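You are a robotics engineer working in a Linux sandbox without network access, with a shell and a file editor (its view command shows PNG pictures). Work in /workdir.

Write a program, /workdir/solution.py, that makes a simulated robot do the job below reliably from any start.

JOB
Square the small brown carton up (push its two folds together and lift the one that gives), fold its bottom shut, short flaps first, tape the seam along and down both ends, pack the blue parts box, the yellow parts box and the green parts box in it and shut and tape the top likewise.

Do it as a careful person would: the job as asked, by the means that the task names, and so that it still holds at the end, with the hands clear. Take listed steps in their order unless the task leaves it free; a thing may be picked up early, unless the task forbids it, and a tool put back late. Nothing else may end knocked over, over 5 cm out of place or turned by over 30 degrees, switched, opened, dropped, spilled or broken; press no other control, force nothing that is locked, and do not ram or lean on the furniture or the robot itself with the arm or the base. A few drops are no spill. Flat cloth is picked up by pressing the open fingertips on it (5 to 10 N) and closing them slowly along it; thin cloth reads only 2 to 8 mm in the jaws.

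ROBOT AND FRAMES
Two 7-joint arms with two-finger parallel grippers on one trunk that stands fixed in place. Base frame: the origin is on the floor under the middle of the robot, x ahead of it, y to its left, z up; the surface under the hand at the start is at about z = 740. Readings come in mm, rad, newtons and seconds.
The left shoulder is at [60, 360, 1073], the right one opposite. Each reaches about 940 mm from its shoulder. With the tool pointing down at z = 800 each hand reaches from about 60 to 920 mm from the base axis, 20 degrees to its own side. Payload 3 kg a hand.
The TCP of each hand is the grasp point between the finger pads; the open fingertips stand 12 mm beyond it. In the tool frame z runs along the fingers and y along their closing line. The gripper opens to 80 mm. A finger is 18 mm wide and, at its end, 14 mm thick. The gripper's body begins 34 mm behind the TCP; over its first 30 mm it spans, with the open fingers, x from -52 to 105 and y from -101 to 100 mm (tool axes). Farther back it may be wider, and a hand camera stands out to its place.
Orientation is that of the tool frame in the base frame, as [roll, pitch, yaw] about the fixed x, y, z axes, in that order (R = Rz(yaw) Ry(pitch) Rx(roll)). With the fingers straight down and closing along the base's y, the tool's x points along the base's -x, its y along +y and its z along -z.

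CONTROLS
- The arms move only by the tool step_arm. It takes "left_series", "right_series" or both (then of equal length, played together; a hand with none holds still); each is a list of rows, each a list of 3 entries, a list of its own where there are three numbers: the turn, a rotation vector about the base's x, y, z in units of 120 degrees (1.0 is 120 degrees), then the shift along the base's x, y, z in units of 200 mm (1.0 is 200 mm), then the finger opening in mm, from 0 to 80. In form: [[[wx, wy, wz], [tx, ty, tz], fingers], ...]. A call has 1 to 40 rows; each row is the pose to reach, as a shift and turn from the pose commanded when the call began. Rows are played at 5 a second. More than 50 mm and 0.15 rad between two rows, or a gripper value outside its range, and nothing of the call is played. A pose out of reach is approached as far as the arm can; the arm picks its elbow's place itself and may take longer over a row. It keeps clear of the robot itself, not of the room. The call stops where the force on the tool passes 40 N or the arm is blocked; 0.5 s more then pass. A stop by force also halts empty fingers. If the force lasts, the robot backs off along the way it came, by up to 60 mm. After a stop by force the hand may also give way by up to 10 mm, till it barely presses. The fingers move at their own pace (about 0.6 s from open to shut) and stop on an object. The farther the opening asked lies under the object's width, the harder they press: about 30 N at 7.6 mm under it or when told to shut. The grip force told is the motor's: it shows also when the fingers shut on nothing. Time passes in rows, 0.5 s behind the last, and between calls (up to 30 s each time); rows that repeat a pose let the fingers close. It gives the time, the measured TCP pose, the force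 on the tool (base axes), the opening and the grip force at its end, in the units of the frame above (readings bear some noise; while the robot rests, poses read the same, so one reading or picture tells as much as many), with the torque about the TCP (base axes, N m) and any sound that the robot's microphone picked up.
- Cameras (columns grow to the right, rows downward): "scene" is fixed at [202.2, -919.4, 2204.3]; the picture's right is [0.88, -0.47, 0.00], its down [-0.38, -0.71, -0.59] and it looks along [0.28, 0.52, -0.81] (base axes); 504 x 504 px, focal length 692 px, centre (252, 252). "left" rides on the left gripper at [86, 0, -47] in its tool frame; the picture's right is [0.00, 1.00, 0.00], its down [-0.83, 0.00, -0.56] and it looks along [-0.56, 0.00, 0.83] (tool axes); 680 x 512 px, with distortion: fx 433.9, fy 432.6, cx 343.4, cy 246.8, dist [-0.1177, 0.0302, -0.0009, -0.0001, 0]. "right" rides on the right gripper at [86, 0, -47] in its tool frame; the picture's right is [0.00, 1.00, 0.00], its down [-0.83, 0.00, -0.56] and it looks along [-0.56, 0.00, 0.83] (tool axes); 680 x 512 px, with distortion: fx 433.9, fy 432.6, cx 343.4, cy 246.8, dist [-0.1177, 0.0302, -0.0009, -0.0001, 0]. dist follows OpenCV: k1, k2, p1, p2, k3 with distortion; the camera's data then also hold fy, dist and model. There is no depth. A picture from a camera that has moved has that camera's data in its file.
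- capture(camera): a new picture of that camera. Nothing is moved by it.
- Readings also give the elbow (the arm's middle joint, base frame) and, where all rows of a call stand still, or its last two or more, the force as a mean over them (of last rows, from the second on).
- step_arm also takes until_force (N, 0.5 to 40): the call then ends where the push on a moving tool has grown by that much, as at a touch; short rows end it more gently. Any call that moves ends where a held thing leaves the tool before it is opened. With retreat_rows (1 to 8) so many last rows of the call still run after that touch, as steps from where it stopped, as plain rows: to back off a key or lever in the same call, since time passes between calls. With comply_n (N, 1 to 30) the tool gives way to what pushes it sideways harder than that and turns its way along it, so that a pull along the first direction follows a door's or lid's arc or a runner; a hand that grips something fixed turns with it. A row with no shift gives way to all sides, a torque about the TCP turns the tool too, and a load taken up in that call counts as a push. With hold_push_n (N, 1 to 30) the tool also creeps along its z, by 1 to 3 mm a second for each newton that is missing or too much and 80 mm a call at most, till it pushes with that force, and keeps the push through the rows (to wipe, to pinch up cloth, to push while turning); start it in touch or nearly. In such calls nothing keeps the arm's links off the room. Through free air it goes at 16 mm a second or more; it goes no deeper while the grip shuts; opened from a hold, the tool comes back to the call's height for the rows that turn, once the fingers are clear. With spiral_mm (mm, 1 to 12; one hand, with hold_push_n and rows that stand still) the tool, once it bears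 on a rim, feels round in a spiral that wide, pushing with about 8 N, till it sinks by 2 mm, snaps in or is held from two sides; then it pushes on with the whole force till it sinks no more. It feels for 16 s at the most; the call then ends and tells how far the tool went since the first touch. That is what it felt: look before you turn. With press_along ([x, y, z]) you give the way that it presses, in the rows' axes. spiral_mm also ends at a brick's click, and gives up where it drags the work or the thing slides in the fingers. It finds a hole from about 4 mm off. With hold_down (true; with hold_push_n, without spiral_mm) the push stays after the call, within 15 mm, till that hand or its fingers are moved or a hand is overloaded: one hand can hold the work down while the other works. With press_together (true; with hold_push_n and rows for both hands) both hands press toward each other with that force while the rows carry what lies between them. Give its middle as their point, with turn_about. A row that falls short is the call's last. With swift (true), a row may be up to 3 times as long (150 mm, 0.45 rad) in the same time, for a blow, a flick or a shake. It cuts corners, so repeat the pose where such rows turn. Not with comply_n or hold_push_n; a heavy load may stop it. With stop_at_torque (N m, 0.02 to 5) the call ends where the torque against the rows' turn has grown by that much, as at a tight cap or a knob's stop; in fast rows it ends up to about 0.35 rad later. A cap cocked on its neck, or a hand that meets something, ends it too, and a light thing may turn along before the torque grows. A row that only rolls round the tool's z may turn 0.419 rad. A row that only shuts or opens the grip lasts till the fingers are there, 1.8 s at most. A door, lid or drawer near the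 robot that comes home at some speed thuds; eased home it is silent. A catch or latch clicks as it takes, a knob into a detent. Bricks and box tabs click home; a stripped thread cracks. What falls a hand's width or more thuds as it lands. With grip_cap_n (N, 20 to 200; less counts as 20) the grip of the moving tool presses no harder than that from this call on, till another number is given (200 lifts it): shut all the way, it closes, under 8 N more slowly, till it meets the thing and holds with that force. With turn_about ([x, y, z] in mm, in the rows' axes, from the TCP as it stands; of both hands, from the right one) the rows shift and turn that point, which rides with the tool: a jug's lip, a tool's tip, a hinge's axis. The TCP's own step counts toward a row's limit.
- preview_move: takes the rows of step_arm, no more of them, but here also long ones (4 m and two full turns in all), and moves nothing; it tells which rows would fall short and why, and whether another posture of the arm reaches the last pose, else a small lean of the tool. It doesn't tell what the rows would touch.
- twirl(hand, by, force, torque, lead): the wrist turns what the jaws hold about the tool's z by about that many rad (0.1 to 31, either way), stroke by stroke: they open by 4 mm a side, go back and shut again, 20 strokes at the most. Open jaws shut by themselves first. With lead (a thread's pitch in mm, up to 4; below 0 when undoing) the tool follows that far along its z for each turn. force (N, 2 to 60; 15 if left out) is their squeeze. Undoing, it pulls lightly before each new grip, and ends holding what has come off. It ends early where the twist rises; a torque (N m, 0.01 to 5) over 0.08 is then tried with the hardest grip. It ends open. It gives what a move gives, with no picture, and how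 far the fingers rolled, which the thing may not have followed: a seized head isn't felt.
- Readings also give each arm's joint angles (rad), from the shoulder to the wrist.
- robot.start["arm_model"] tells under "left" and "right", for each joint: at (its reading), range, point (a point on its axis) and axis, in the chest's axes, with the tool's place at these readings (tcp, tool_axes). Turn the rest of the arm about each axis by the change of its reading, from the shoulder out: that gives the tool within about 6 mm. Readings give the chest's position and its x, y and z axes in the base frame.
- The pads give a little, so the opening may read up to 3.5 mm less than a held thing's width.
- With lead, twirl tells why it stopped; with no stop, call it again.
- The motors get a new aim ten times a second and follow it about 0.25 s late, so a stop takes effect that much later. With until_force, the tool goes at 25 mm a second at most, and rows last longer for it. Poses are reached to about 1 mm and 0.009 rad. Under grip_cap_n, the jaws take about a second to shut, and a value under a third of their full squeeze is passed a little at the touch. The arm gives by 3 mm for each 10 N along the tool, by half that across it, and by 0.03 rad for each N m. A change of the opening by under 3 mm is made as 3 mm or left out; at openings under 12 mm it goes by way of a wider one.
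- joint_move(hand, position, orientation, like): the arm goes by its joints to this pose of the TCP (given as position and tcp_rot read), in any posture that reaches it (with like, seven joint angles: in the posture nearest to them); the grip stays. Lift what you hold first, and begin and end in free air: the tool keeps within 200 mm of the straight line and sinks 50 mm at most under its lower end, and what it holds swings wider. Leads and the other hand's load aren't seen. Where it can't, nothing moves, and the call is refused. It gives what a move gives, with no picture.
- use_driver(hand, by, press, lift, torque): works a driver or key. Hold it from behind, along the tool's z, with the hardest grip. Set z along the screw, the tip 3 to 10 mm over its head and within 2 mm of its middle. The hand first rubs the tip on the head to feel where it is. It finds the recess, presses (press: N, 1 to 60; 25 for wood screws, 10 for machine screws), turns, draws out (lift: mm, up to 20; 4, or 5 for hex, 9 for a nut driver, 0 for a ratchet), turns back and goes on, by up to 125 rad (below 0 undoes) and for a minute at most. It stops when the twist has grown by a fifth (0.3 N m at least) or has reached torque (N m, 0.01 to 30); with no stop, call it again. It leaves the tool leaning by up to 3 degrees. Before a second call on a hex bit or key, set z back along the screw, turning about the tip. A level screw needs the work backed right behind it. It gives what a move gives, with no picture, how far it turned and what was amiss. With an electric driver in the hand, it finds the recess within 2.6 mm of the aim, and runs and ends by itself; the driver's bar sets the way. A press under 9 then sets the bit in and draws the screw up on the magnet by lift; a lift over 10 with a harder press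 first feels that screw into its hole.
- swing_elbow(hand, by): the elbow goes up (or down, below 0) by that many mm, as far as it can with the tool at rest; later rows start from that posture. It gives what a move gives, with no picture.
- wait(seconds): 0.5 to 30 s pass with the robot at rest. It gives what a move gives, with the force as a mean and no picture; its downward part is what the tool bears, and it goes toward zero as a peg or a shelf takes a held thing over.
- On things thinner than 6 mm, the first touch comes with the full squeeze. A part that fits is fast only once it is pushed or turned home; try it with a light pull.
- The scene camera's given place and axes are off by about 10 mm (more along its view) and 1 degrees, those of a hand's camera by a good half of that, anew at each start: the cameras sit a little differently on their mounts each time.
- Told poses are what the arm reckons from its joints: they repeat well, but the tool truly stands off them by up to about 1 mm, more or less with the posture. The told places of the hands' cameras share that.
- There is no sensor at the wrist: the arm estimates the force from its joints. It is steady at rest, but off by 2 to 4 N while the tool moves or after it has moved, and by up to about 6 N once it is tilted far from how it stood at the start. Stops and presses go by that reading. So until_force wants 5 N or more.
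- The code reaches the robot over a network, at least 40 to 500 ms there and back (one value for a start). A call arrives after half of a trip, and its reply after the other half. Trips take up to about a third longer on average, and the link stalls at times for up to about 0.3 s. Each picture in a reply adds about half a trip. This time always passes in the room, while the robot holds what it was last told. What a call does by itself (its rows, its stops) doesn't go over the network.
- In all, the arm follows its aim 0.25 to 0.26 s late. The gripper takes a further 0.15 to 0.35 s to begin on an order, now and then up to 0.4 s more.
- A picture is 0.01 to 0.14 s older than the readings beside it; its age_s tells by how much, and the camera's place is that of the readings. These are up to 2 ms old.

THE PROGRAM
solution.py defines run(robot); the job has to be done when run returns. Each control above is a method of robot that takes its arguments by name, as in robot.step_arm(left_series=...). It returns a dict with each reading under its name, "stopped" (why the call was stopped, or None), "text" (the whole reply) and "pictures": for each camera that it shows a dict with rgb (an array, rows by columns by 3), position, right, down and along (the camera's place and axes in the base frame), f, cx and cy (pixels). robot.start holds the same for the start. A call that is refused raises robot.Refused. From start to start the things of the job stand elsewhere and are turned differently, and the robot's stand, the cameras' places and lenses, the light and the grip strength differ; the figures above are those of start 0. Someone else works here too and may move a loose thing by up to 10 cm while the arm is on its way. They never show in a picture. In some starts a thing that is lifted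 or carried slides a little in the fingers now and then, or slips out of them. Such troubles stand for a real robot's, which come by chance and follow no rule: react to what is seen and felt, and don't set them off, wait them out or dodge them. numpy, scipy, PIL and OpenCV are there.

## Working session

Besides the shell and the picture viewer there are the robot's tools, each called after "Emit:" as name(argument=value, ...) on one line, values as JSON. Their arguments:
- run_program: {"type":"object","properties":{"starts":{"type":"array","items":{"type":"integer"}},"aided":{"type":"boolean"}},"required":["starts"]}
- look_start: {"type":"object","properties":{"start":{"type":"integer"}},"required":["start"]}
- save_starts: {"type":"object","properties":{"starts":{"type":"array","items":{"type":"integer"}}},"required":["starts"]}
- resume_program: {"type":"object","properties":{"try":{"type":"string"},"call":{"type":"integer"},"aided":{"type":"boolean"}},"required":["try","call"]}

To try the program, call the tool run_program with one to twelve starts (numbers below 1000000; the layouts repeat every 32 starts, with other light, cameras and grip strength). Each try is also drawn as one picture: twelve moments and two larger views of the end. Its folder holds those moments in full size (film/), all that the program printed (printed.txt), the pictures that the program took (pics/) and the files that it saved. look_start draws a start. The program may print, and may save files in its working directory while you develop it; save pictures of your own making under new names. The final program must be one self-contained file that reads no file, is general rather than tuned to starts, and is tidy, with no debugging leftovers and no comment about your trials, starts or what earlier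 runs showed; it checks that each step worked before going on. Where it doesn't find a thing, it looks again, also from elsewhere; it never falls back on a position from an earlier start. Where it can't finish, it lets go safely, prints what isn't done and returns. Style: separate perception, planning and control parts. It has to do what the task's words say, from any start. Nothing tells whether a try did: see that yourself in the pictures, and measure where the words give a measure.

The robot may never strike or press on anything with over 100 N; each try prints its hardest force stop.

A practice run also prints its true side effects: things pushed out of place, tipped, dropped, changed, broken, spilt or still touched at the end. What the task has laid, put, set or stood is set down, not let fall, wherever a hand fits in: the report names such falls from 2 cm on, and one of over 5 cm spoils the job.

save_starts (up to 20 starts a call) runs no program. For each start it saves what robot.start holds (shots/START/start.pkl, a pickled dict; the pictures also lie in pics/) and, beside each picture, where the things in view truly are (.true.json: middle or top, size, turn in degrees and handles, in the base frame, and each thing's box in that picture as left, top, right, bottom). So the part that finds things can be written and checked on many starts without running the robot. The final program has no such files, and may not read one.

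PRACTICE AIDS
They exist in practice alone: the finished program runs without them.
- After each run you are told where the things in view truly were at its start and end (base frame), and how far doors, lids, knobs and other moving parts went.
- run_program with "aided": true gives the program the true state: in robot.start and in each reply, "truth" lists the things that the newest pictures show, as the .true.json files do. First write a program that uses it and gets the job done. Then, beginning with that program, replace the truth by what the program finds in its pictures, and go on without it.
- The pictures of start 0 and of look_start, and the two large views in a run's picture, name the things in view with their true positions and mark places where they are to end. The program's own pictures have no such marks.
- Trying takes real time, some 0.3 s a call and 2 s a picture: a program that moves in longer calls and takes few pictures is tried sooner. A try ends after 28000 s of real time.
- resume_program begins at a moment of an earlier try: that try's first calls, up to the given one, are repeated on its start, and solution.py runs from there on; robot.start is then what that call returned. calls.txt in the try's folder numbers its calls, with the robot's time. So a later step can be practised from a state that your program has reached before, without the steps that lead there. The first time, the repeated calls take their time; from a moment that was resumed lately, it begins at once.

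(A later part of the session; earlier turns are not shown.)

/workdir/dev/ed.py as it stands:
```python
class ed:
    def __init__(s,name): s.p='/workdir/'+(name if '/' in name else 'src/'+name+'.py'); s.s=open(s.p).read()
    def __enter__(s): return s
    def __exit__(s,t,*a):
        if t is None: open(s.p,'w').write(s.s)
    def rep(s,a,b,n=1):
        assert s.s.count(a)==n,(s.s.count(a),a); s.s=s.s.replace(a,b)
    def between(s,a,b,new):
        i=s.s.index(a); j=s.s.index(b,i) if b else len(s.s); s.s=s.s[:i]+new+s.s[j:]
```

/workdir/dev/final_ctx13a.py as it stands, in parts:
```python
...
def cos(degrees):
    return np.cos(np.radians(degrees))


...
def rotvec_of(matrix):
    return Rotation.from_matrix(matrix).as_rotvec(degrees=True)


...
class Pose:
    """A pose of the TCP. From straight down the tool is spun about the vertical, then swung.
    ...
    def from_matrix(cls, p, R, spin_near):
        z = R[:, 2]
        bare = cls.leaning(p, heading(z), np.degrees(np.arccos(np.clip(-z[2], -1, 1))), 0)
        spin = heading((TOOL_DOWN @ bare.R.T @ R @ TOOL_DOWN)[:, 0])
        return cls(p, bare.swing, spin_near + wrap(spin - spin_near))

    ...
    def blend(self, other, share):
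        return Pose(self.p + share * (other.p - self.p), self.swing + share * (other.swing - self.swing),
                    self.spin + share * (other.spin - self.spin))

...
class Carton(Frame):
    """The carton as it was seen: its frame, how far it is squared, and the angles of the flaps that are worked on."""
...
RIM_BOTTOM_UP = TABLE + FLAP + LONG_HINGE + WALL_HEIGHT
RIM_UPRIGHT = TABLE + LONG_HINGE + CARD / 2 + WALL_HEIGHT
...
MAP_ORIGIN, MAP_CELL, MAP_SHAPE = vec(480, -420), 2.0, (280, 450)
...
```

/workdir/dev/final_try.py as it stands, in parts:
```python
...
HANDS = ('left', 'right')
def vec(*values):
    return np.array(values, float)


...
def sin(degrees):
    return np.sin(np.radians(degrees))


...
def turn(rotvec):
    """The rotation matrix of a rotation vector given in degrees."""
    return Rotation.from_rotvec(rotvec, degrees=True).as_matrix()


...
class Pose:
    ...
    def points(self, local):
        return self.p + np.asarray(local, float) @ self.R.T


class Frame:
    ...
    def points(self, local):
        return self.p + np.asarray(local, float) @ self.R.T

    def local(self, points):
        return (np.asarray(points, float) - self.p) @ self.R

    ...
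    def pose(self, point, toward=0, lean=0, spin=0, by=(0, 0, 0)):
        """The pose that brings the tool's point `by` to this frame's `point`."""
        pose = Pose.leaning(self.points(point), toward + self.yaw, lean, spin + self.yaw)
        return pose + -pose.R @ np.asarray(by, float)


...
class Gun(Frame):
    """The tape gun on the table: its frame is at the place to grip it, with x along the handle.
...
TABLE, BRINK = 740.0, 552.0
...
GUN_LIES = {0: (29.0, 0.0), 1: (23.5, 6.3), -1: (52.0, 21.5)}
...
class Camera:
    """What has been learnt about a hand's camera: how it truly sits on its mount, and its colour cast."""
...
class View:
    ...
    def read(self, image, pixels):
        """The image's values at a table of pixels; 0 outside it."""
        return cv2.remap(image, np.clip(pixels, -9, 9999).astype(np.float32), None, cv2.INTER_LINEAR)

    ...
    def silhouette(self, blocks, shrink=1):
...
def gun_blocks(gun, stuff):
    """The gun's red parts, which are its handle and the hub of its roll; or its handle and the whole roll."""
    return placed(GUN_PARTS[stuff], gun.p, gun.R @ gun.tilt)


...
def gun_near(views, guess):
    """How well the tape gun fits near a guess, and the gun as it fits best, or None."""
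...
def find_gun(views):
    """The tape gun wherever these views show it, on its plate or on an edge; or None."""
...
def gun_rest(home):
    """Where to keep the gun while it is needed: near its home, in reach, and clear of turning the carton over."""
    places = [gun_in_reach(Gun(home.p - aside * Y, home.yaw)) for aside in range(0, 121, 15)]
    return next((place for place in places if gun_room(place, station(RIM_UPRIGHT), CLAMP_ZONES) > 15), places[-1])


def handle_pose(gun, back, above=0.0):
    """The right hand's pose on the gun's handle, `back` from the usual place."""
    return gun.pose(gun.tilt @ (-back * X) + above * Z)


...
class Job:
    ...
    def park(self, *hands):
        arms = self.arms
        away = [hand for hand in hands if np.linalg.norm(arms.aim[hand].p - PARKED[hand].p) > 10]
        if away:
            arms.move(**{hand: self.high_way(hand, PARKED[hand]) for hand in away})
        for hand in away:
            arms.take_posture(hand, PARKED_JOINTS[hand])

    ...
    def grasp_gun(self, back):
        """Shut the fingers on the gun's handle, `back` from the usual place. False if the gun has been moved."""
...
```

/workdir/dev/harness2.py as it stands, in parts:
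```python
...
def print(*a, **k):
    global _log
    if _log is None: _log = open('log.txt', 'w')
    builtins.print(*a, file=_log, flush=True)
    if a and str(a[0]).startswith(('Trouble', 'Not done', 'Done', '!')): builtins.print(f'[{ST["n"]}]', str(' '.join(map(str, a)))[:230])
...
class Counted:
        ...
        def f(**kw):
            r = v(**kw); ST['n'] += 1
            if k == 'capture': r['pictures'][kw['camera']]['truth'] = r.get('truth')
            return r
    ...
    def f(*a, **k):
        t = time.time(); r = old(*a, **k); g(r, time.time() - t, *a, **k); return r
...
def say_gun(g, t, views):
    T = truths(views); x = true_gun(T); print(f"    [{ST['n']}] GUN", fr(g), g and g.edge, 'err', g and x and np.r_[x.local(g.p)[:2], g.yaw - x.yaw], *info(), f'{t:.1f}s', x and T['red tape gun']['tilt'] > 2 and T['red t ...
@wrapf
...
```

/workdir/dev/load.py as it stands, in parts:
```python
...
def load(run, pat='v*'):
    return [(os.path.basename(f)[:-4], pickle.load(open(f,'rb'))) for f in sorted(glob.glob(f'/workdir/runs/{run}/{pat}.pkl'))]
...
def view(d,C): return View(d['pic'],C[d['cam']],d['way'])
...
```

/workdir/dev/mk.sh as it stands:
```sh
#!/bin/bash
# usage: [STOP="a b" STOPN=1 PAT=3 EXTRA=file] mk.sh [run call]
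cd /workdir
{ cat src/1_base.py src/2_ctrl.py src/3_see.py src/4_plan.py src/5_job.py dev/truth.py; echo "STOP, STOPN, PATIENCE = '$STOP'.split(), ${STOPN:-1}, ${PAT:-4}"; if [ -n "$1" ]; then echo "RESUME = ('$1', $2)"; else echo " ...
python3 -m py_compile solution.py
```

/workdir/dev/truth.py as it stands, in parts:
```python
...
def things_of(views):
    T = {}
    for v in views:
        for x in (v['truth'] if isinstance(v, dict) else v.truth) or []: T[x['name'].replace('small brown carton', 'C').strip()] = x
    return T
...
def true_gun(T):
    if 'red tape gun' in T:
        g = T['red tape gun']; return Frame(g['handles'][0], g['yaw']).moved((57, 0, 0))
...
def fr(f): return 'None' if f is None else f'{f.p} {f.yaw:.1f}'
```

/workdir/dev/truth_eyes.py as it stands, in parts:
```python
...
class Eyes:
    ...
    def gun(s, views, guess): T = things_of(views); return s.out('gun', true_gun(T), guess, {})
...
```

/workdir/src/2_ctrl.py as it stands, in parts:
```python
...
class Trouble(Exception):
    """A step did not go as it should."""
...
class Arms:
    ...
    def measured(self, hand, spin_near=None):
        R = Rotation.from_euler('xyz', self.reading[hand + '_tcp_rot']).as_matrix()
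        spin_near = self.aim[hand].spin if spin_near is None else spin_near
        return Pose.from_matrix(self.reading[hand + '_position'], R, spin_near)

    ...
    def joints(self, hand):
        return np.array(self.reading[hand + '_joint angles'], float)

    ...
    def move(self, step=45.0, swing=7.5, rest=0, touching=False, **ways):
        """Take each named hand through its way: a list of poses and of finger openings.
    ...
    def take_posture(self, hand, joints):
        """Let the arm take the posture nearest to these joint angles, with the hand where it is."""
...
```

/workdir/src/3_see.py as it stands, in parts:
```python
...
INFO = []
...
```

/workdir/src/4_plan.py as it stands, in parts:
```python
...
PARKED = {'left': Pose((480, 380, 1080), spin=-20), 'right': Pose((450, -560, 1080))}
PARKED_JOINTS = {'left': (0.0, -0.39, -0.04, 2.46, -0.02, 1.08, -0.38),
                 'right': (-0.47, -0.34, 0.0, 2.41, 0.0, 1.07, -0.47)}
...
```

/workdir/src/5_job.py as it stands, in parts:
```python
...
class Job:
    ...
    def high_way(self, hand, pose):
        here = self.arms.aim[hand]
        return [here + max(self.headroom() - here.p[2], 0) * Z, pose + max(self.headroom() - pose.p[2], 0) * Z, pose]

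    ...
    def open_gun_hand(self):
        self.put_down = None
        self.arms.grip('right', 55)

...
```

Emit:
resume_program(try="082_start221", call=389, aided=true)

```text
start 221: the program ran to its end; ended at 865 s after 26 calls; force stops 0; side effects: none; picture: runs/083_start221/film.png
truly, at the start (base frame, mm): small brown carton middle [730.0, -150.0, 742.0], turned -90.0 degrees; blue parts box middle [608.0, 138.0, 760.0], turned -161.0 degrees; small brown carton inside top [685.0, -150.0, 828.0], turned -90.0 degrees; yellow parts box middle [747.0, 131.0, 760.0], turned -110.0 degrees; green parts box middle [893.0, 164.0, 760.0], turned -91.0 degrees; small brown carton left bottom flap middle [640.0, -115.0, 749.0], turned to 0.0 degrees (shut 90.0, open 0.0); small brown carton front bottom flap middle [636.0, -150.0, 742.0], turned to 0.0 degrees (shut 90.0, open 0.0); red button middle [640.0, 330.0, 746.0], turned -90.0 degrees; small brown carton back bottom flap middle [636.0, -320.0, 752.0], turned to 0.0 degrees (shut 90.0, open 0.0); cream shaft socket middle [633.0, 409.0, 750.0], turned -80.0 degrees; small brown carton left wall middle [730.0, -115.0, 749.0], turned to 2.0 degrees (shut 90.0, open 0.0); small brown carton right bottom flap middle [640.0, -355.0, 745.0], turned to -0.0 degrees (shut 90.0, open 0.0); blue upper shell middle [760.0, 310.0, 750.0], turned 5.0 degrees; small brown carton back wall middle [730.0, -320.0, 752.0], turned to 178.0 degrees (shut 90.0, open 0.0); white catch middle [699.0, 415.0, 745.0], turned -105.0 degrees; small brown carton right wall middle [730.0, -355.0, 745.0], turned to 2.0 degrees (shut 90.0, open 0.0)
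truly, at the end (base frame, mm): small brown carton middle [655.0, -303.0, 792.0], turned 171.0 degrees; green parts box middle [672.0, -199.0, 763.0], turned -100.0 degrees; cream shaft socket middle [633.0, 409.0, 750.0], turned -80.0 degrees; red button middle [640.0, 330.0, 746.0], turned -90.0 degrees; yellow lock block middle [620.0, 505.0, 748.0], turned -70.0 degrees; white catch middle [699.0, 415.0, 745.0], turned -105.0 degrees; steel spring middle [695.0, 495.0, 744.0], turned -90.0 degrees; small brown carton front top flap middle [661.0, -269.0, 869.0], turned to 52.6 degrees (shut 90.0, open 0.0); blue upper shell middle [760.0, 310.0, 750.0], turned 5.0 degrees; red tape gun middle [734.0, -656.0, 767.0], turned 29.0 degrees
truly, parts that move: small brown carton left bottom flap turns from 90 (shut) to 0 (open) degrees: 0 at the start, 0 to 116.4 on the way, 89.7 at the end; small brown carton front bottom flap turns from 90 (shut) to 0 (open) degrees: 0 at the start, -3.9 to 90.3 on the way, 90 at the end; small brown carton back bottom flap turns from 90 (shut) to 0 (open) degrees: 0 at the start, -3 to 90.3 on the way, 90 at the end; small brown carton left wall turns from 90 (shut) to 0 (open) degrees: 2 at the start, 2 to 90.1 on the way, 89.3 at the end; small brown carton right bottom flap turns from 90 (shut) to 0 (open) degrees: -0 at the start, -0.4 to 117.5 on the way, 89.7 at the end; small brown carton back wall turns from 90 (shut) to 0 (open) degrees: 178 at the start, 89.9 to 178 on the way, 90.7 at the end; small brown carton right wall turns from 90 (shut) to 0 (open) degrees: 2 at the start, 2 to 90.1 on the way, 89.3 at the end; small brown carton left top flap turns from 90 (shut) to 0 (open) degrees: 0 at the start, -0.5 to 117.7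 on the way, 88 at the end
[21] ! {'name': 'red tape gun', 'centre': [734.0, -656.0, 767.0], 'size': [307.0, 125.0, 58.0], 'yaw': 29.0, 'tilt': 176, 'foot_top_z': [727.0, 808.0], 'handles': [[644.0, -686.0, 761.0]]}
```

```bash
cd /workdir && grep -n "edge" src/*.py | grep -i -E "gun|edge\b" | grep -v -E "edges|EDGE|#|\"\"\"" | cut -c1-170; grep -n "\.edge\|'edge'" dev/harness2.py | cut -c1-60; ls runs/083_start221 | tr '\n' ' '
```

```text
src/1_base.py:139:    `edge` is 0 where it lies on its plate, and 1 or -1 where it has been rolled that way onto an edge.
src/1_base.py:142:    def __init__(self, p, yaw, edge=0):
src/1_base.py:143:        height, pitch = GUN_LIES[edge]
src/1_base.py:145:        self.edge, self.tilt = edge, turn(-pitch * Y) @ turn(90 * edge * X)
src/3_see.py:532:    stuff, near = 'gun' if guess.edge else 'red', best_views(views, guess.p, 4)
src/3_see.py:535:    model = lambda x, y, yaw: gun_blocks(Gun((x, y), yaw, guess.edge), stuff)
src/3_see.py:540:    INFO.append((guess.edge, round(float(share), 2), int(length)))
src/3_see.py:541:    fits = length > 180 and share > (0.7 if guess.edge else 0.8)
src/3_see.py:542:    return (share, Gun(values, 40 + wrap(values[2] - 40), guess.edge)) if fits else (0, None)
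src/3_see.py:548:    for edge, place, yaw, off in itertools.product(GUN_LIES, places, (0, 60, -60, 180, 120, -120), (-50, 75)):
src/3_see.py:549:        if off < 0 or not edge:
src/3_see.py:550:            found.append(gun_near(views, Gun(place - off * vec(cos(yaw), sin(yaw), 0), yaw, edge)))
src/4_plan.py:64:    return gun if excess < 0 else Gun(gun.p - (excess + 14) * unit(out), gun.yaw, gun.edge)
src/4_plan.py:80:    pivot = vec(0, 29 * gun.edge, TABLE - gun.p[2])
src/4_plan.py:82:    return [gun.pose(pivot + turn(-angle * gun.edge * X) @ arm + angle / 5 * Z, -90 * gun.edge, angle)
src/5_job.py:43:        if self.gun.edge:
src/5_job.py:351:        if moved > 20 and not gun.edge:
src/5_job.py:353:        if found is None or found.edge != gun.edge:
src/5_job.py:372:        if abs(arms.grip('right', 0) - GUN_HANDLE[abs(gun.edge)]) > 3:
src/5_job.py:396:        arms, rest, edge = self.arms, gun_rest(self.gun_home), self.gun.edge
src/5_job.py:397:        place = Gun(rest.points((0, 45 - 30 * edge, 0)), rest.yaw, edge)
src/5_job.py:445:        return np.linalg.norm(gun.p - place.p) < 22 and abs(wrap(gun.yaw - place.yaw)) < 12 and not gun.edge
85:    T = truths(views); x = true_gun(T); print(f"    [{ST[
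calls.txt cams.pkl film film.png log.txt pics printed.txt solution.py v002_?_l.pkl v003_?_r.pkl v005_?_l.pkl v006_?_r.pkl v008_?_l.pkl v009_?_r.pkl v011_?_l.pkl v012_?_r.pkl v014_?_l.pkl v015_?_r.pkl v017_?_l.pkl v018_?_r.pkl v023_?_r.pkl v025_?_r.pkl 
```

```bash
cd /workdir && cp -r src dev/src_ctx13a && sed -i -E 's/(gun|guess|found)\.edge/\1.tipped/g' src/*.py && sed -i 's/g and g\.edge/g and g.tipped/' dev/harness2.py && python3 - <<'E'
import sys; sys.path.insert(0,'dev')
from ed import ed
with ed('1_base') as f:
    f.rep("`edge` is 0 where it lies on its plate, and 1 or -1 where it has been rolled that way onto an edge.","`tipped` counts the quarter turns about the handle from lying on its plate: 1 or -1 onto an edge, 2 onto its back.")
    f.rep("yaw, edge=0):\n        height, pitch = GUN_LIES[edge]","yaw, tipped=0):\n        height, pitch = GUN_LIES[tipped]")
    f.rep("self.edge, self.tilt = edge, turn(-pitch * Y) @ turn(90 * edge * X)","self.tipped, self.tilt = tipped, turn(-pitch * Y) @ turn(90 * tipped * X)")
    f.rep("-1: (52.0, 21.5)}","-1: (52.0, 21.5), 2: (24.7, 3.7)}")
with ed('3_see') as f:
    f.rep("on its plate or on an edge; or None.","whichever way up; or None.")
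    f.rep("for edge, place, yaw, off in","for tipped, place, yaw, off in")
    f.rep("or not edge:","or not tipped:"); f.rep("sin(yaw), 0), yaw, edge)","sin(yaw), 0), yaw, tipped)")
with ed('4_plan') as f:
    f.between("def tipping_way","def squaring_place",'''def tipping_place(gun, rest):
    """Where a tipped gun has room to be rolled. On its back it lies over the brink, since the hand has to go level."""
    if gun.tipped == 2:
        return Gun((BRINK + 46, -560), 30, 2)
    return Gun(rest.points((0, 45 - 30 * gun.tipped, 0)), rest.yaw, gun.tipped)


def tipping_way(gun, back):
    """The right hand's poses that roll a gun from its back to an edge, or from an edge till it drops onto its plate."""
    way, most = np.sign(gun.tipped), 90 if gun.tipped == 2 else 36
    pivot = vec(0, 29 * way, TABLE - gun.p[2])
    arm = gun.local(handle_pose(gun, back).p) - pivot
    return [gun.pose(pivot + turn(-angle * way * X) @ arm + angle / 5 * Z, -90 * way, angle)
            for angle in range(6, most + 1, 6)]


''')
with ed('5_job') as f:
    f.rep("GUN_HANDLE[abs(gun.tipped)]","GUN_HANDLE[gun.tipped % 2]")
    f.between('''        """Slide a gun that has fallen on its edge''',"        self.park(*HANDS)\n        if self.grasp_gun(45)",'''        """Slide a gun that has fallen over to where it has room, and roll it back by a quarter turn."""
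        arms, place = self.arms, tipping_place(self.gun, gun_rest(self.gun_home))
''')
E
python3 dev/final.py dev/final_try.py; cat > /tmp/t.py <<'E'
exec(open('/workdir/dev/load.py').read()); import time
run='083_start221'; D=load(run); C={h:Camera() for h in HANDS}
for h,d in pickle.load(open(f'/workdir/runs/{run}/cams.pkl','rb')).items(): C[h].__dict__.update(d)
V=[view(d,C) for n,d in D]; tr=true_gun(things_of([D[-2][1]])); print('true',fr(tr))
t=time.time(); g=find_gun(V[:12]); print(fr(g),g and g.tipped,time.time()-t,sorted(INFO,key=lambda e:-e[1])[:8],len(INFO)); INFO.clear()
for v in V[12:]:
    r=gun_near([v],Gun(tr.p,tr.yaw,2)); print(r[0],fr(r[1]),INFO); INFO.clear()
ims=[]
for v in [V[3],V[7],*V[12:]]:
    im=v.rgb[...,::-1].copy(); m=v.silhouette(gun_blocks(Gun(tr.p,tr.yaw,2),'gun')); cv2.drawContours(im,cv2.findContours(m,cv2.RETR_LIST,cv2.CHAIN_APPROX_NONE)[0],-1,(0,255,0),1); ims.append(cv2.resize(im,None,fx=.6,fy=.6,interpolation=cv2.INTER_AREA))
cv2.imwrite('/tmp/m.png',np.vstack([np.hstack(ims[:2]),np.hstack(ims[2:])]))
E
python3 /tmp/t.py
```

```text
unused []
2141 lines; {120: 0, 130: 0, 140: 0}
true [ 693.9 -658.4  761. ] 29.0
[ 693.4 -659.4  764.7] 29.1 2 27.552968502044678 [(2, 0.8, 1500), (2, 0.8, 1504), (2, 0.74, 1501), (1, 0.61, 1551), (1, 0.6, 1542), (1, 0.59, 1542), (0, 0.55, 1069), (0, 0.54, 1089)] 60
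0.7429378531073446 [ 693.2 -659.5  764.7] 28.8 [(2, 0.74, 529)]
0.9299610894941635 [ 695.4 -658.4  764.7] 28.9 [(2, 0.93, 378)]
```

View /tmp/m.png

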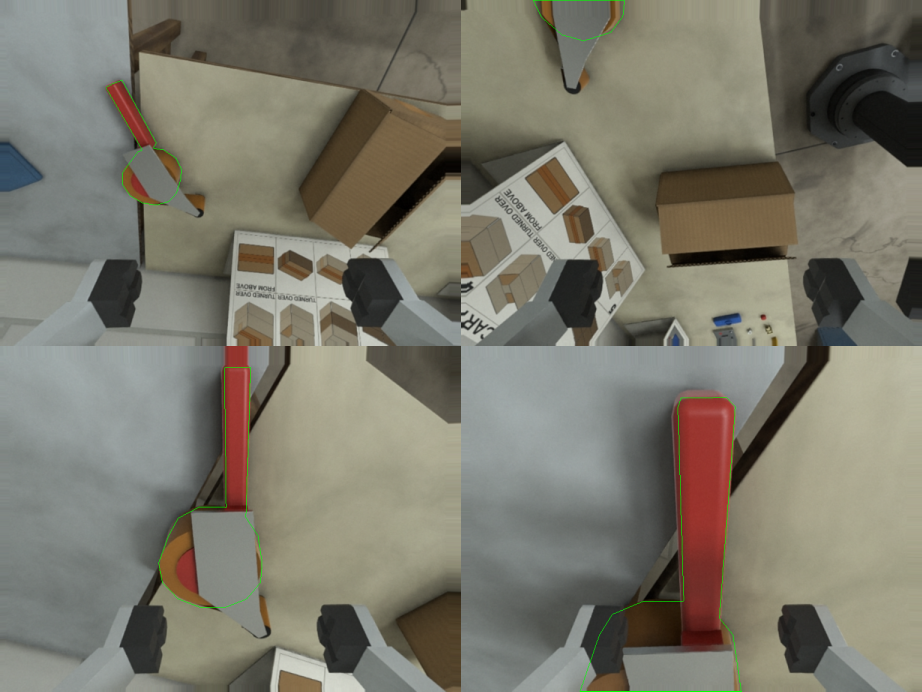

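```bash
cd /workdir && python3 - <<'E'
import sys; sys.path.insert(0,'dev')
from ed import ed
with ed('3_see') as f:
    f.rep("share > (0.7 if guess.tipped else 0.8)","share > (0.8, 0.7, 0.63)[abs(guess.tipped)]")
with ed('5_job') as f:
    f.rep("""            self.unsure = True
            self.open_gun_hand()""","""            self.gun, self.unsure = Gun(arms.aim['right'].points(-45 * X), place.yaw, place.tipped // 2 == 1), True
            self.open_gun_hand()""")
E
sed -n '/def right_gun/,/def take_gun/p' src/5_job.py
```

```text
    def right_gun(self):
        """Slide a gun that has fallen over to where it has room, and roll it back by a quarter turn."""
        arms, place = self.arms, tipping_place(self.gun, gun_rest(self.gun_home))
        self.park(*HANDS)
        if self.grasp_gun(45):
            arms.move(right=[handle_pose(place, 45), *tipping_way(place, 45)], step=10, swing=3, rest=1, touching=True)
            self.gun, self.unsure = Gun(arms.aim['right'].points(-45 * X), place.yaw, place.tipped // 2 == 1), True
            self.open_gun_hand()
            arms.move(right=arms.aim['right'] + -70 * arms.aim['right'].R[:, 2], step=8)
            self.park('right')

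    def take_gun(self):
```

```bash
cd /workdir && python3 - <<'E'
import sys; sys.path.insert(0,'dev')
from ed import ed
with ed('5_job') as f:
    f.rep("Gun(arms.aim['right'].points(-45 * X), place.yaw, place.tipped // 2 == 1), True","rolled_back(place), True")
with ed('4_plan') as f:
    f.rep('''def squaring_place''','''def rolled_back(gun):
    """How a tipped gun should lie once it is rolled back by a quarter turn."""
    way = np.sign(gun.tipped)
    return Gun(gun.points((GUN_PLATE + gun.p[2] - TABLE) * way * Y), gun.yaw, gun.tipped - way)


def squaring_place''')
    f.rep("vec(0, 29 * way, TABLE","vec(0, GUN_PLATE * way, TABLE")
with ed('1_base') as f:
    f.rep("""# The tape gun: the middle of its roll, its handle's width and depth,
# and the handle's height and slope for each way that it can lie.
GUN_HUB, GUN_HANDLE = vec(75, 26.5, 0), (22.0, 34.0)
GUN_LIES = {0: (29.0, 0.0),""","""# The tape gun: the middle of its roll, its handle's width and depth, how far its plate is from the handle,
# and the handle's height and slope for each way that it can lie.
GUN_HUB, GUN_HANDLE, GUN_PLATE = vec(75, 26.5, 0), (22.0, 34.0), 29.0
GUN_LIES = {0: (GUN_PLATE, 0.0),""")
E
cat > dev/x7.py <<'E'
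def experiment(job):
    job.taped = {RIM_BOTTOM_UP}; job.boxes = {}; job.carton = Carton((667, -217, RIM_UPRIGHT), 81, 88, (45, 80, 45, 80))
    job.gun_home = job.gun = Gun((690, -615), 3); job.clutter = np.zeros(MAP_SHAPE, bool)
    job.run()
E
STOP=tape_seam PAT=3 EXTRA=dev/x7.py dev/mk.sh
```

```text
(no output)
```

Emit:
resume_program(try="082_start221", call=389, aided=true)

```text
start 221: the program ran to its end; ended at 923 s after 40 calls; force stops 0; side effects: none; picture: runs/084_start221/film.png
truly, at the start (base frame, mm): small brown carton middle [730.0, -150.0, 742.0], turned -90.0 degrees; blue parts box middle [608.0, 138.0, 760.0], turned -161.0 degrees; small brown carton inside top [685.0, -150.0, 828.0], turned -90.0 degrees; yellow parts box middle [747.0, 131.0, 760.0], turned -110.0 degrees; green parts box middle [893.0, 164.0, 760.0], turned -91.0 degrees; small brown carton left bottom flap middle [640.0, -115.0, 749.0], turned to 0.0 degrees (shut 90.0, open 0.0); small brown carton front bottom flap middle [636.0, -150.0, 742.0], turned to 0.0 degrees (shut 90.0, open 0.0); red button middle [640.0, 330.0, 746.0], turned -90.0 degrees; small brown carton back bottom flap middle [636.0, -320.0, 752.0], turned to 0.0 degrees (shut 90.0, open 0.0); cream shaft socket middle [633.0, 409.0, 750.0], turned -80.0 degrees; small brown carton left wall middle [730.0, -115.0, 749.0], turned to 2.0 degrees (shut 90.0, open 0.0); small brown carton right bottom flap middle [640.0, -355.0, 745.0], turned to -0.0 degrees (shut 90.0, open 0.0); blue upper shell middle [760.0, 310.0, 750.0], turned 5.0 degrees; small brown carton back wall middle [730.0, -320.0, 752.0], turned to 178.0 degrees (shut 90.0, open 0.0); white catch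 middle [699.0, 415.0, 745.0], turned -105.0 degrees; small brown carton right wall middle [730.0, -355.0, 745.0], turned to 2.0 degrees (shut 90.0, open 0.0)
truly, at the end (base frame, mm): small brown carton middle [655.0, -303.0, 792.0], turned 171.0 degrees; red tape gun middle [512.0, -739.0, 769.0], turned 21.0 degrees; cream shaft socket middle [633.0, 409.0, 750.0], turned -80.0 degrees; small brown carton front top flap middle [661.0, -269.0, 869.0], turned to 52.6 degrees (shut 90.0, open 0.0); red button middle [640.0, 330.0, 746.0], turned -90.0 degrees; yellow lock block middle [620.0, 505.0, 748.0], turned -70.0 degrees; small brown carton right top flap middle [591.0, -204.0, 841.0], turned to 88.0 degrees (shut 90.0, open 0.0); white catch middle [699.0, 415.0, 745.0], turned -105.0 degrees; steel spring middle [695.0, 495.0, 744.0], turned -90.0 degrees; blue upper shell middle [760.0, 310.0, 750.0], turned 5.0 degrees; small brown carton front bottom flap middle [662.0, -260.0, 742.0], turned to 90.0 degrees (shut 90.0, open 0.0)
truly, parts that move: small brown carton left bottom flap turns from 90 (shut) to 0 (open) degrees: 0 at the start, 0 to 89.7 on the way, 89.7 at the end; small brown carton front bottom flap turns from 90 (shut) to 0 (open) degrees: 0 at the start, 0 to 90 on the way, 90 at the end; small brown carton back bottom flap turns from 90 (shut) to 0 (open) degrees: 0 at the start, 0 to 90 on the way, 90 at the end; small brown carton left wall turns from 90 (shut) to 0 (open) degrees: 2 at the start, 2 to 89.3 on the way, 89.3 at the end; small brown carton right bottom flap turns from 90 (shut) to 0 (open) degrees: -0 at the start, -0 to 89.7 on the way, 89.7 at the end; small brown carton back wall turns from 90 (shut) to 0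 (open) degrees: 178 at the start, 90.7 to 178 on the way, 90.7 at the end; small brown carton right wall turns from 90 (shut) to 0 (open) degrees: 2 at the start, 2 to 89.3 on the way, 89.3 at the end; small brown carton front top flap turns from 90 (shut) to 0 (open) degrees: 52.6 at the start, 52.6 to 52.6 on the way, 52.6 at the end
[32] ! thud in [('park', 1572), ('right_gun', 1871)]
[32] Trouble in right_gun: a move was halted (right hand out of reach, approached as far as the arm can: row 13 (row 13: joint 5, 6 at its end (1 is at the shoulder); short by 3.0 mm and 0.035 rad)).
[33] Trouble in let_go: a move was halted (right hand out of reach, approached as far as the arm can: row 2 (row 2: joint 5, 6 at its end (1 is at the shoulder); short by 9.0 mm and 0.105 rad)).
[34] Trouble in look_round: a move was halted (right hand out of reach, approached as far as the arm can: row 1 (row 1: joint 5, 6 at its end (1 is at the shoulder); short by 42.0 mm and 0.087 rad)).
[35] Trouble in let_go: a move was halted (right hand out of reach, approached as far as the arm can: row 2 (row 2: joint 5, 6 at its end (1 is at the shoulder); short by 9.0 mm and 0.105 rad)).
[37] Trouble in look_round: a move was halted (right hand out of reach, approached as far as the arm can: row 1 (row 1: joint 5, 6 at its end (1 is at the shoulder); short by 42.0 mm and 0.087 rad)).
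[38] Trouble in let_go: a move was halted (right hand out of reach, approached as far as the arm can: row 2 (row 2: joint 5, 6 at its end (1 is at the shoulder); short by 9.0 mm and 0.105 rad)).
[40] Trouble in let_go: a move was halted (right hand out of reach, approached as far as the arm can: row 2 (row 2: joint 5, 6 at its end (1 is at the shoulder); short by 9.0 mm and 0.105 rad)).
[40] Not done: shutting and taping its top; putting the tape gun back.
```

```bash
cd /workdir && cut -c1-220 runs/084*/log.txt | grep -v CALIB
```

```text
== look_round @0 t=828
    [18] CARTON look_round [ 668.3 -218.1  839.6] 80.7 op90.6 [53. 88. 53. 83.] err[-1.1  0.  -0.1 -0.1] [ 0. -0.  1. -5.] (8, 0.99, 4315, 0.92) 2.0s 
    [18] GUN None None err None (0, 0.42, 1201) 0.5s {'name': 'red tape gun', 'centre': [734.0, -656.0, 767.0], 'size': [307.0, 125.0, 58.0], 'yaw': 29.0, 'tilt': 176, 'foot_top_z': [727.0, 808.0], 'handles': [[644.0, -6
    [18] GUN [ 693.4 -659.3  764.7] 28.9 2 err [-0.8 -0.6 -0.1] (0, 0.52, 1081) (0, 0.24, 913) 60 more 27.3s {'name': 'red tape gun', 'centre': [734.0, -656.0, 767.0], 'size': [307.0, 125.0, 58.0], 'yaw': 29.0, 'tilt': 1
== right_gun @21 t=885
    [23] GUN [ 692.5 -659.7  764.7] 28.9 2 err [-1.9 -0.5 -0.1] (2, 0.75, 540) 0.3s {'name': 'red tape gun', 'centre': [734.0, -656.0, 767.0], 'size': [307.0, 125.0, 58.0], 'yaw': 29.0, 'tilt': 176, 'foot_top_z': [727.0,
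    [25] GUN [ 695.9 -659.2  764.7] 28.1 2 err [ 1.4 -1.7 -0.9] (2, 0.93, 369) 0.2s {'name': 'red tape gun', 'centre': [734.0, -656.0, 767.0], 'size': [307.0, 125.0, 58.0], 'yaw': 29.0, 'tilt': 176, 'foot_top_z': [727.0,
    [27] inhand grasp_gun red t c[-84.  -17.4  -5.3] h[ 9.3 -0.1  0.5] tilt 176 g21.8 z762
  [28] right_gun:1867 | r lag[-0.  -0.5 -0.5] F[-0.9 -0.5 -6.2] g21.8   
    [28] inhand right_gun red t c[-84.1 -17.   -4.7] h[ 8.4  0.3 -0. ] tilt 128 g21.8 z786
  [29] right_gun:1867 | r lag[-0.4 -0.5  2. ] F[-5.  -0.5 -6.1] g21.8   
    [29] inhand right_gun red t c[-84.3 -17.   -4.7] h[ 8.2  0.  -0. ] tilt 92 g21.8 z789
  [30] open_gun_hand:1846 | r lag[-0.3 -0.4  1.7] F[-3.2 -1.4 -3.2] g55.2   
  [31] right_gun:1870 | r lag[-0.3  0.2  2.2] F[-1.9 -3.3 -3.7] g55.2   
  [32] park:1572 | r lag[0. 0. 0.] F[-2.1 -0.9 -1.2] g54.8 thud  
! thud in [('park', 1572), ('right_gun', 1871)]
Trouble in right_gun: a move was halted (right hand out of reach, approached as far as the arm can: row 13 (row 13: joint 5, 6 at its end (1 is at the shoulder); short by 3.0 mm and 0.035 rad)).
Trouble in let_go: a move was halted (right hand out of reach, approached as far as the arm can: row 2 (row 2: joint 5, 6 at its end (1 is at the shoulder); short by 9.0 mm and 0.105 rad)).
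== look_round @33 t=915
Trouble in look_round: a move was halted (right hand out of reach, approached as far as the arm can: row 1 (row 1: joint 5, 6 at its end (1 is at the shoulder); short by 42.0 mm and 0.087 rad)).
Trouble in let_go: a move was halted (right hand out of reach, approached as far as the arm can: row 2 (row 2: joint 5, 6 at its end (1 is at the shoulder); short by 9.0 mm and 0.105 rad)).
== look_round @36 t=918
Trouble in look_round: a move was halted (right hand out of reach, approached as far as the arm can: row 1 (row 1: joint 5, 6 at its end (1 is at the shoulder); short by 42.0 mm and 0.087 rad)).
Trouble in let_go: a move was halted (right hand out of reach, approached as far as the arm can: row 2 (row 2: joint 5, 6 at its end (1 is at the shoulder); short by 9.0 mm and 0.105 rad)).
== look_round @39 t=922
Trouble in let_go: a move was halted (right hand out of reach, approached as far as the arm can: row 2 (row 2: joint 5, 6 at its end (1 is at the shoulder); short by 9.0 mm and 0.105 rad)).
Not done: shutting and taping its top; putting the tape gun back.
```

View /workdir/runs/084_start221/film.png

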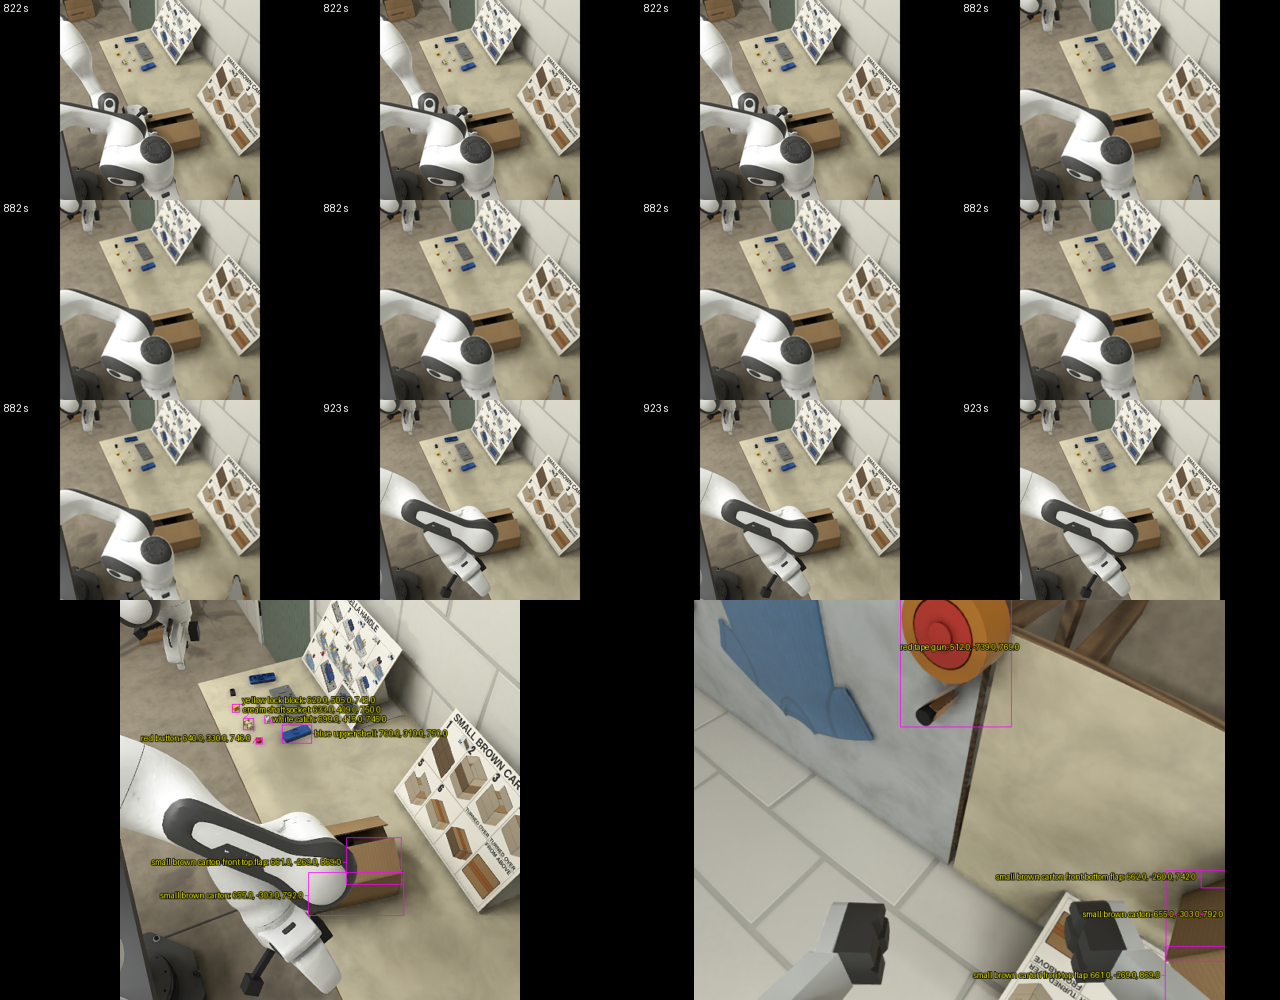

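```bash
cd /workdir && python3 - <<'E'
import sys; sys.path.insert(0,'dev')
from ed import ed
with ed('1_base') as f:
    f.rep("import functools\n","import contextlib\nimport functools\n")
with ed('2_ctrl') as f:
    f.rep('''class Slip(Trouble):''','''class OutOfReach(Trouble):
    """An arm fell short of a pose."""


class Slip(Trouble):''')
    f.between("    def take_posture","    def _rows",'''    def take_posture(self, hand, pose, joints):
        """Let the arm go by its joints to a pose, in the posture nearest to these angles, unless it has them."""
        if np.abs(self.joints(hand) - joints).max() > 0.15:
            orientation = Rotation.from_matrix(pose.R).as_euler('xyz').tolist()
            with contextlib.suppress(self.robot.Refused):
                self.reading = self.robot.joint_move(hand=hand, position=pose.p.tolist(), orientation=orientation,
                                                     like=list(joints))
                self.aim[hand] = self.measured(hand, pose.spin)

''')
    f.rep('''        if halted and (short or 'until_force' not in options):
            raise Trouble(f'a move was halted ({halted[:160]})')''','''        if halted and (short or 'until_force' not in options):
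            kind = Trouble if self.reading['stopped'] else OutOfReach
            raise kind(f'a move was halted ({halted[:160]})')''')
with ed('5_job') as f:
    f.between("    def park(self","    def hover",'''    def park(self, *hands):
        """Take hands out of the way. An arm that has wound itself up goes the rest of the way by its joints."""
        arms = self.arms
        away = [hand for hand in hands if np.linalg.norm(arms.aim[hand].p - PARKED[hand].p) > 10]
        if away:
            with contextlib.suppress(OutOfReach):
                arms.move(**{hand: self.high_way(hand, PARKED[hand]) for hand in away})
        for hand in hands:
            arms.take_posture(hand, PARKED[hand], PARKED_JOINTS[hand])

''')
    f.rep("arms.move(right=arms.aim['right'] + -70 * arms.aim['right'].R[:, 2], step=8)","arms.move(right=leaving_way(place, arms.aim['right']), step=8)")
with ed('4_plan') as f:
    f.rep("Gun((BRINK + 46, -560), 30, 2)","Gun((BRINK + 30, -560), 30, 2)")
    f.rep('''def rolled_back''','''def leaving_way(gun, pose):
    """The open hand's way off the handle after that. A level hand first lets down the handle that lies on a finger."""
    low = pose + -36 * (gun.tipped == 2) * Z
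    return [low, low + -70 * pose.R[:, 2]]


def rolled_back''')
E
STOP=tape_seam PAT=3 EXTRA=dev/x7.py dev/mk.sh; sed -i 's/\[:230\])/[:200])/' dev/harness2.py
```

```text
(no output)
```

Emit:
resume_program(try="082_start221", call=389, aided=true)

```text
start 221: the program ran to its end; ended at 1060 s after 107 calls; force stops 0; side effects: none; picture: runs/085_start221/film.png
truly, at the start (base frame, mm): small brown carton middle [730.0, -150.0, 742.0], turned -90.0 degrees; blue parts box middle [608.0, 138.0, 760.0], turned -161.0 degrees; small brown carton inside top [685.0, -150.0, 828.0], turned -90.0 degrees; yellow parts box middle [747.0, 131.0, 760.0], turned -110.0 degrees; green parts box middle [893.0, 164.0, 760.0], turned -91.0 degrees; small brown carton left bottom flap middle [640.0, -115.0, 749.0], turned to 0.0 degrees (shut 90.0, open 0.0); small brown carton front bottom flap middle [636.0, -150.0, 742.0], turned to 0.0 degrees (shut 90.0, open 0.0); red button middle [640.0, 330.0, 746.0], turned -90.0 degrees; small brown carton back bottom flap middle [636.0, -320.0, 752.0], turned to 0.0 degrees (shut 90.0, open 0.0); cream shaft socket middle [633.0, 409.0, 750.0], turned -80.0 degrees; small brown carton left wall middle [730.0, -115.0, 749.0], turned to 2.0 degrees (shut 90.0, open 0.0); small brown carton right bottom flap middle [640.0, -355.0, 745.0], turned to -0.0 degrees (shut 90.0, open 0.0); blue upper shell middle [760.0, 310.0, 750.0], turned 5.0 degrees; small brown carton back wall middle [730.0, -320.0, 752.0], turned to 178.0 degrees (shut 90.0, open 0.0); white catch middle [699.0, 415.0, 745.0], turned -105.0 degrees; small brown carton right wall middle [730.0, -355.0, 745.0], turned to 2.0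 degrees (shut 90.0, open 0.0)
truly, at the end (base frame, mm): small brown carton middle [655.0, -303.0, 792.0], turned 171.0 degrees; green parts box middle [672.0, -199.0, 763.0], turned -100.0 degrees; cream shaft socket middle [633.0, 409.0, 750.0], turned -80.0 degrees; red button middle [640.0, 330.0, 746.0], turned -90.0 degrees; yellow lock block middle [620.0, 505.0, 748.0], turned -70.0 degrees; white catch middle [699.0, 415.0, 745.0], turned -105.0 degrees; steel spring middle [695.0, 495.0, 744.0], turned -90.0 degrees; small brown carton front top flap middle [661.0, -269.0, 869.0], turned to 52.6 degrees (shut 90.0, open 0.0); red tape gun middle [724.0, -558.0, 769.0], turned 15.0 degrees; blue upper shell middle [760.0, 310.0, 750.0], turned 5.0 degrees
truly, parts that move: small brown carton left bottom flap turns from 90 (shut) to 0 (open) degrees: 0 at the start, 0 to 89.7 on the way, 89.7 at the end; small brown carton front bottom flap turns from 90 (shut) to 0 (open) degrees: 0 at the start, 0 to 90 on the way, 90 at the end; small brown carton back bottom flap turns from 90 (shut) to 0 (open) degrees: 0 at the start, 0 to 90 on the way, 90 at the end; small brown carton left wall turns from 90 (shut) to 0 (open) degrees: 2 at the start, 2 to 89.3 on the way, 89.3 at the end; small brown carton right bottom flap turns from 90 (shut) to 0 (open) degrees: -0 at the start, -0 to 89.7 on the way, 89.7 at the end; small brown carton back wall turns from 90 (shut) to 0 (open) degrees: 178 at the start, 90.7 to 178 on the way, 90.7 at the end; small brown carton right wall turns from 90 (shut) to 0 (open) degrees: 2 at the start, 2 to 89.3 on the way, 89.3 at the end; small brown carton front top flap turns from 90 (shut) to 0 (open) degrees: 52.6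 at the start, 52.6 to 52.6 on the way, 52.6 at the end
[31] Trouble in right_gun: a move was halted (right hand out of reach, approached as far as the arm can: row 2 (row 2: joint 2, 6 at its end (1 is at the shoulder); short by 9.0 mm and 0.017 rad)).
[37] ! moved red ta [ 734. -656.  767.] -> [ 575. -457.  778.] tilt 90 in lookround
[95] ! moved red ta [ 575. -457.  778.] -> [ 724. -558.  769.] tilt 0 in lookround
[107] ! stopped
```

```bash
cd /workdir && sed -E "s/'name': 'red tape gun', //; s/'size': [^]]*\], //; s/'foot_top_z.*//" runs/085*/log.txt | cut -c1-190 | grep -v CALIB | tail -n +8; grep joint_move runs/085*/calls.txt
```

```text
    [27] inhand grasp_gun red t c[-81.8 -17.6  -4.5] h[11.2 -0.1  1.1] tilt 176 g21.8 z762
    [28] inhand right_gun red t c[-82.  -17.6  -4.5] h[12.  -0.1  0.8] tilt 130 g21.8 z786
  [29] right_gun:1879 | r lag[-0.  -0.6  1.7] F[-1.5 -3.3 -5.3] g21.8   
    [29] inhand right_gun red t c[-81.7 -17.7  -4.8] h[11.3 -0.3  0.9] tilt 92 g21.8 z789
Trouble in right_gun: a move was halted (right hand out of reach, approached as far as the arm can: row 2 (row 2: joint 2, 6 at its end (1 is at the shoulder); short by 9.0 mm and 0.017 rad)
== look_round @34 t=921
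! moved red ta [ 734. -656.  767.] -> [ 575. -457.  778.] tilt 90 in lookround
    [52] CARTON look_round [ 668.1 -217.8  839.6] 80.8 op90.6 [52. 84. 53. 82.] err[-0.9  0.2 -0.1 -0.1] [-0. -4.  0. -6.] (8, 0.99, 4210, 0.91) 2.0s 
    [52] GUN None None err None (np.int64(1), 0.67, 2269) 0.4s {'centre': [575.0, -457.0, 778.0], 'yaw': 30.0, 'tilt': 90, 
    [52] GUN None None err None (0, 0.39, 1873) (0, 0.0, 439) 120 more 53.1s {'centre': [575.0, -457.0, 778.0], 'yaw': 30.0, 'tilt': 90, 
    [70] CARTON look_round [ 668.3 -217.6  839.6] 80.8 op90.5 [53. 84. 53. 93.] err[-0.6  0.2 -0.  -0.2] [ 0. -4.  0.  5.] (8, 0.99, 4802, 0.92) 2.4s 
    [70] GUN [ 546.7 -475.6  763.5] 29.1 1 err [-2.1 -2.4 -0.9] (np.int64(1), 0.81, 1956) 0.6s {'centre': [575.0, -457.0, 778.0], 'yaw': 30.0, 'tilt': 90, 
== right_gun @72 t=1001
    [74] GUN [ 539.4 -478.9  763.5] 29.5 1 err [-10.1  -1.6  -0.5] (np.int64(1), 0.85, 486) 0.2s {'centre': [575.0, -457.0, 778.0], 'yaw': 30.0, 'tilt': 90, 
== right_gun @74 t=1004
    [77] GUN [ 543.5 -476.   763.5] 29.6 1 err [-5.1 -1.1 -0.4] (np.int64(1), 0.84, 532) 0.2s {'centre': [575.0, -457.0, 778.0], 'yaw': 30.0, 'tilt': 90, 
    [79] GUN [ 543.5 -475.8  763.5] 30.2 1 err [-5.  -0.9  0.2] (np.int64(1), 0.84, 420) 0.2s {'centre': [575.0, -457.0, 778.0], 'yaw': 30.0, 'tilt': 90, 
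    [81] inhand grasp_gun red t c[-81.6   0.9 -19.5] h[ 7.6 -0.1 13.3] tilt 90 g33.8 z758
    [82] inhand right_gun red t c[-83.4   0.1 -14.7] h[ 7.6  0.  12.8] tilt 54 g33.8 z778
== look_round @86 t=1031
! moved red ta [ 575. -457.  778.] -> [ 724. -558.  769.] tilt 0 in lookround
    [104] CARTON look_round [ 668.1 -217.8  839.6] 80.8 op90.6 [53. 82. 53. 81.] err[-0.9  0.3 -0.  -0.1] [-0. -6.  0. -7.] (8, 0.99, 4200, 0.89) 2.1s 
    [104] GUN [ 692.7 -585.6  769. ] 15.6 0 err [-0.5 -0.2  0.6] (np.int64(0), 0.99, 1477) 0.5s 
== tape_seam @107 t=1060
! stopped
157 303.0 s joint_move
158 304.9 s joint_move
200 416.3 s joint_move
201 417.6 s joint_move
229 490.0 s joint_move
263 570.7 s joint_move
409 882.8 s joint_move
410 884.8 s joint_move
423 920.7 s joint_move
461 1001.1 s joint_move
475 1030.9 s joint_move
495 1058.8 s joint_move
496 1060.4 s joint_move
```

```bash
cd /workdir && python3 - <<'E'
import sys; sys.path.insert(0,'dev')
from ed import ed
with ed('4_plan') as f:
    f.between("def tipping_place","def squaring_place",'''GUN_OVER_BRINK = Gun((BRINK + 78, -540), 30, 2)


class Righting:
    """The right hand's ways to roll a tipped gun back by a quarter turn and to leave it, and how it should lie then.

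    From an edge the gun soon drops onto its plate by itself. From its back it has to be rolled all the way, by
    the end of its handle and out over the brink, where the hand has room to go level and to let the handle down.
    """

    def __init__(self, gun, rest):
        side, on_back = int(np.sign(gun.tipped)), gun.tipped == 2
        self.back, most, let_down = (95, 90, 30) if on_back else (45, 36, 0)
        start = GUN_OVER_BRINK if on_back else Gun(rest.points((0, 45 - 30 * side, 0)), rest.yaw, side)
        pivot = vec(0, GUN_PLATE * side, TABLE - start.p[2])
        arm = start.local(handle_pose(start, self.back).p) - pivot
        self.way = [start.pose(pivot + turn(-angle * side * X) @ arm + angle / 5 * Z, -90 * side, angle)
                    for angle in range(0, most + 1, 6)]
        low = self.way[-1] + -let_down * Z
        self.way_off = [low, low + -70 * low.R[:, 2]]
        self.end = Gun(start.points((0, pivot[1] - side * pivot[2], 0)), start.yaw, gun.tipped - side)


''')
with ed('5_job') as f:
    f.between("        arms, place = self.arms, tipping_place","    def take_gun",'''        righting = Righting(self.gun, gun_rest(self.gun_home))
        self.park(*HANDS)
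        if self.grasp_gun(righting.back):
            self.arms.move(right=righting.way, step=10, swing=3, rest=1, touching=True)
            self.gun, self.unsure = righting.end, True
            self.open_gun_hand()
            self.arms.move(right=righting.way_off, step=8)
            self.park('right')

''')
E
cat > dev/x8.py <<'E'
def experiment(job):
    global GUN_OVER_BRINK
    arms = job.arms; job.carton = Carton((667, -217, RIM_UPRIGHT), 81, 88); job.park(*HANDS)
    arms.move(right=Pose((600, -640, 900), spin=20))
    here = arms.aim['right']
    for y in (-480, -540, -600):
        for yaw in (-15, 0, 15, 30, 45):
            GUN_OVER_BRINK = Gun(vec(552, y, 0) + 95 * vec(cos(yaw), sin(yaw), 0), yaw, 2)
            r = Righting(GUN_OVER_BRINK, None); low = r.way_off[-1]
            poses = [Pose((600, -640, 770), spin=20)] + r.way + r.way_off + [low + -20 * Z, low + -40 * Z, low + 100 * Z, low + 240 * Z] + [(low + 240 * Z).blend(PARKED['right'], s) for s in np.linspace(0.1, 1, 10)]
            rows = [[(rotvec_of(p.R @ here.R.T) / 120).tolist(), ((p.p - here.p) / 200).tolist(), 60] for p in poses]
            try: t = arms.robot.preview_move(right_series=rows)['text']
            except Exception as e: t = str(e)
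            builtins.print(y, yaw, r.way[-1].p, t[:210].replace('\n', ' '))
E
EXTRA=dev/x8.py dev/mk.sh
```

```text
(no output)
```

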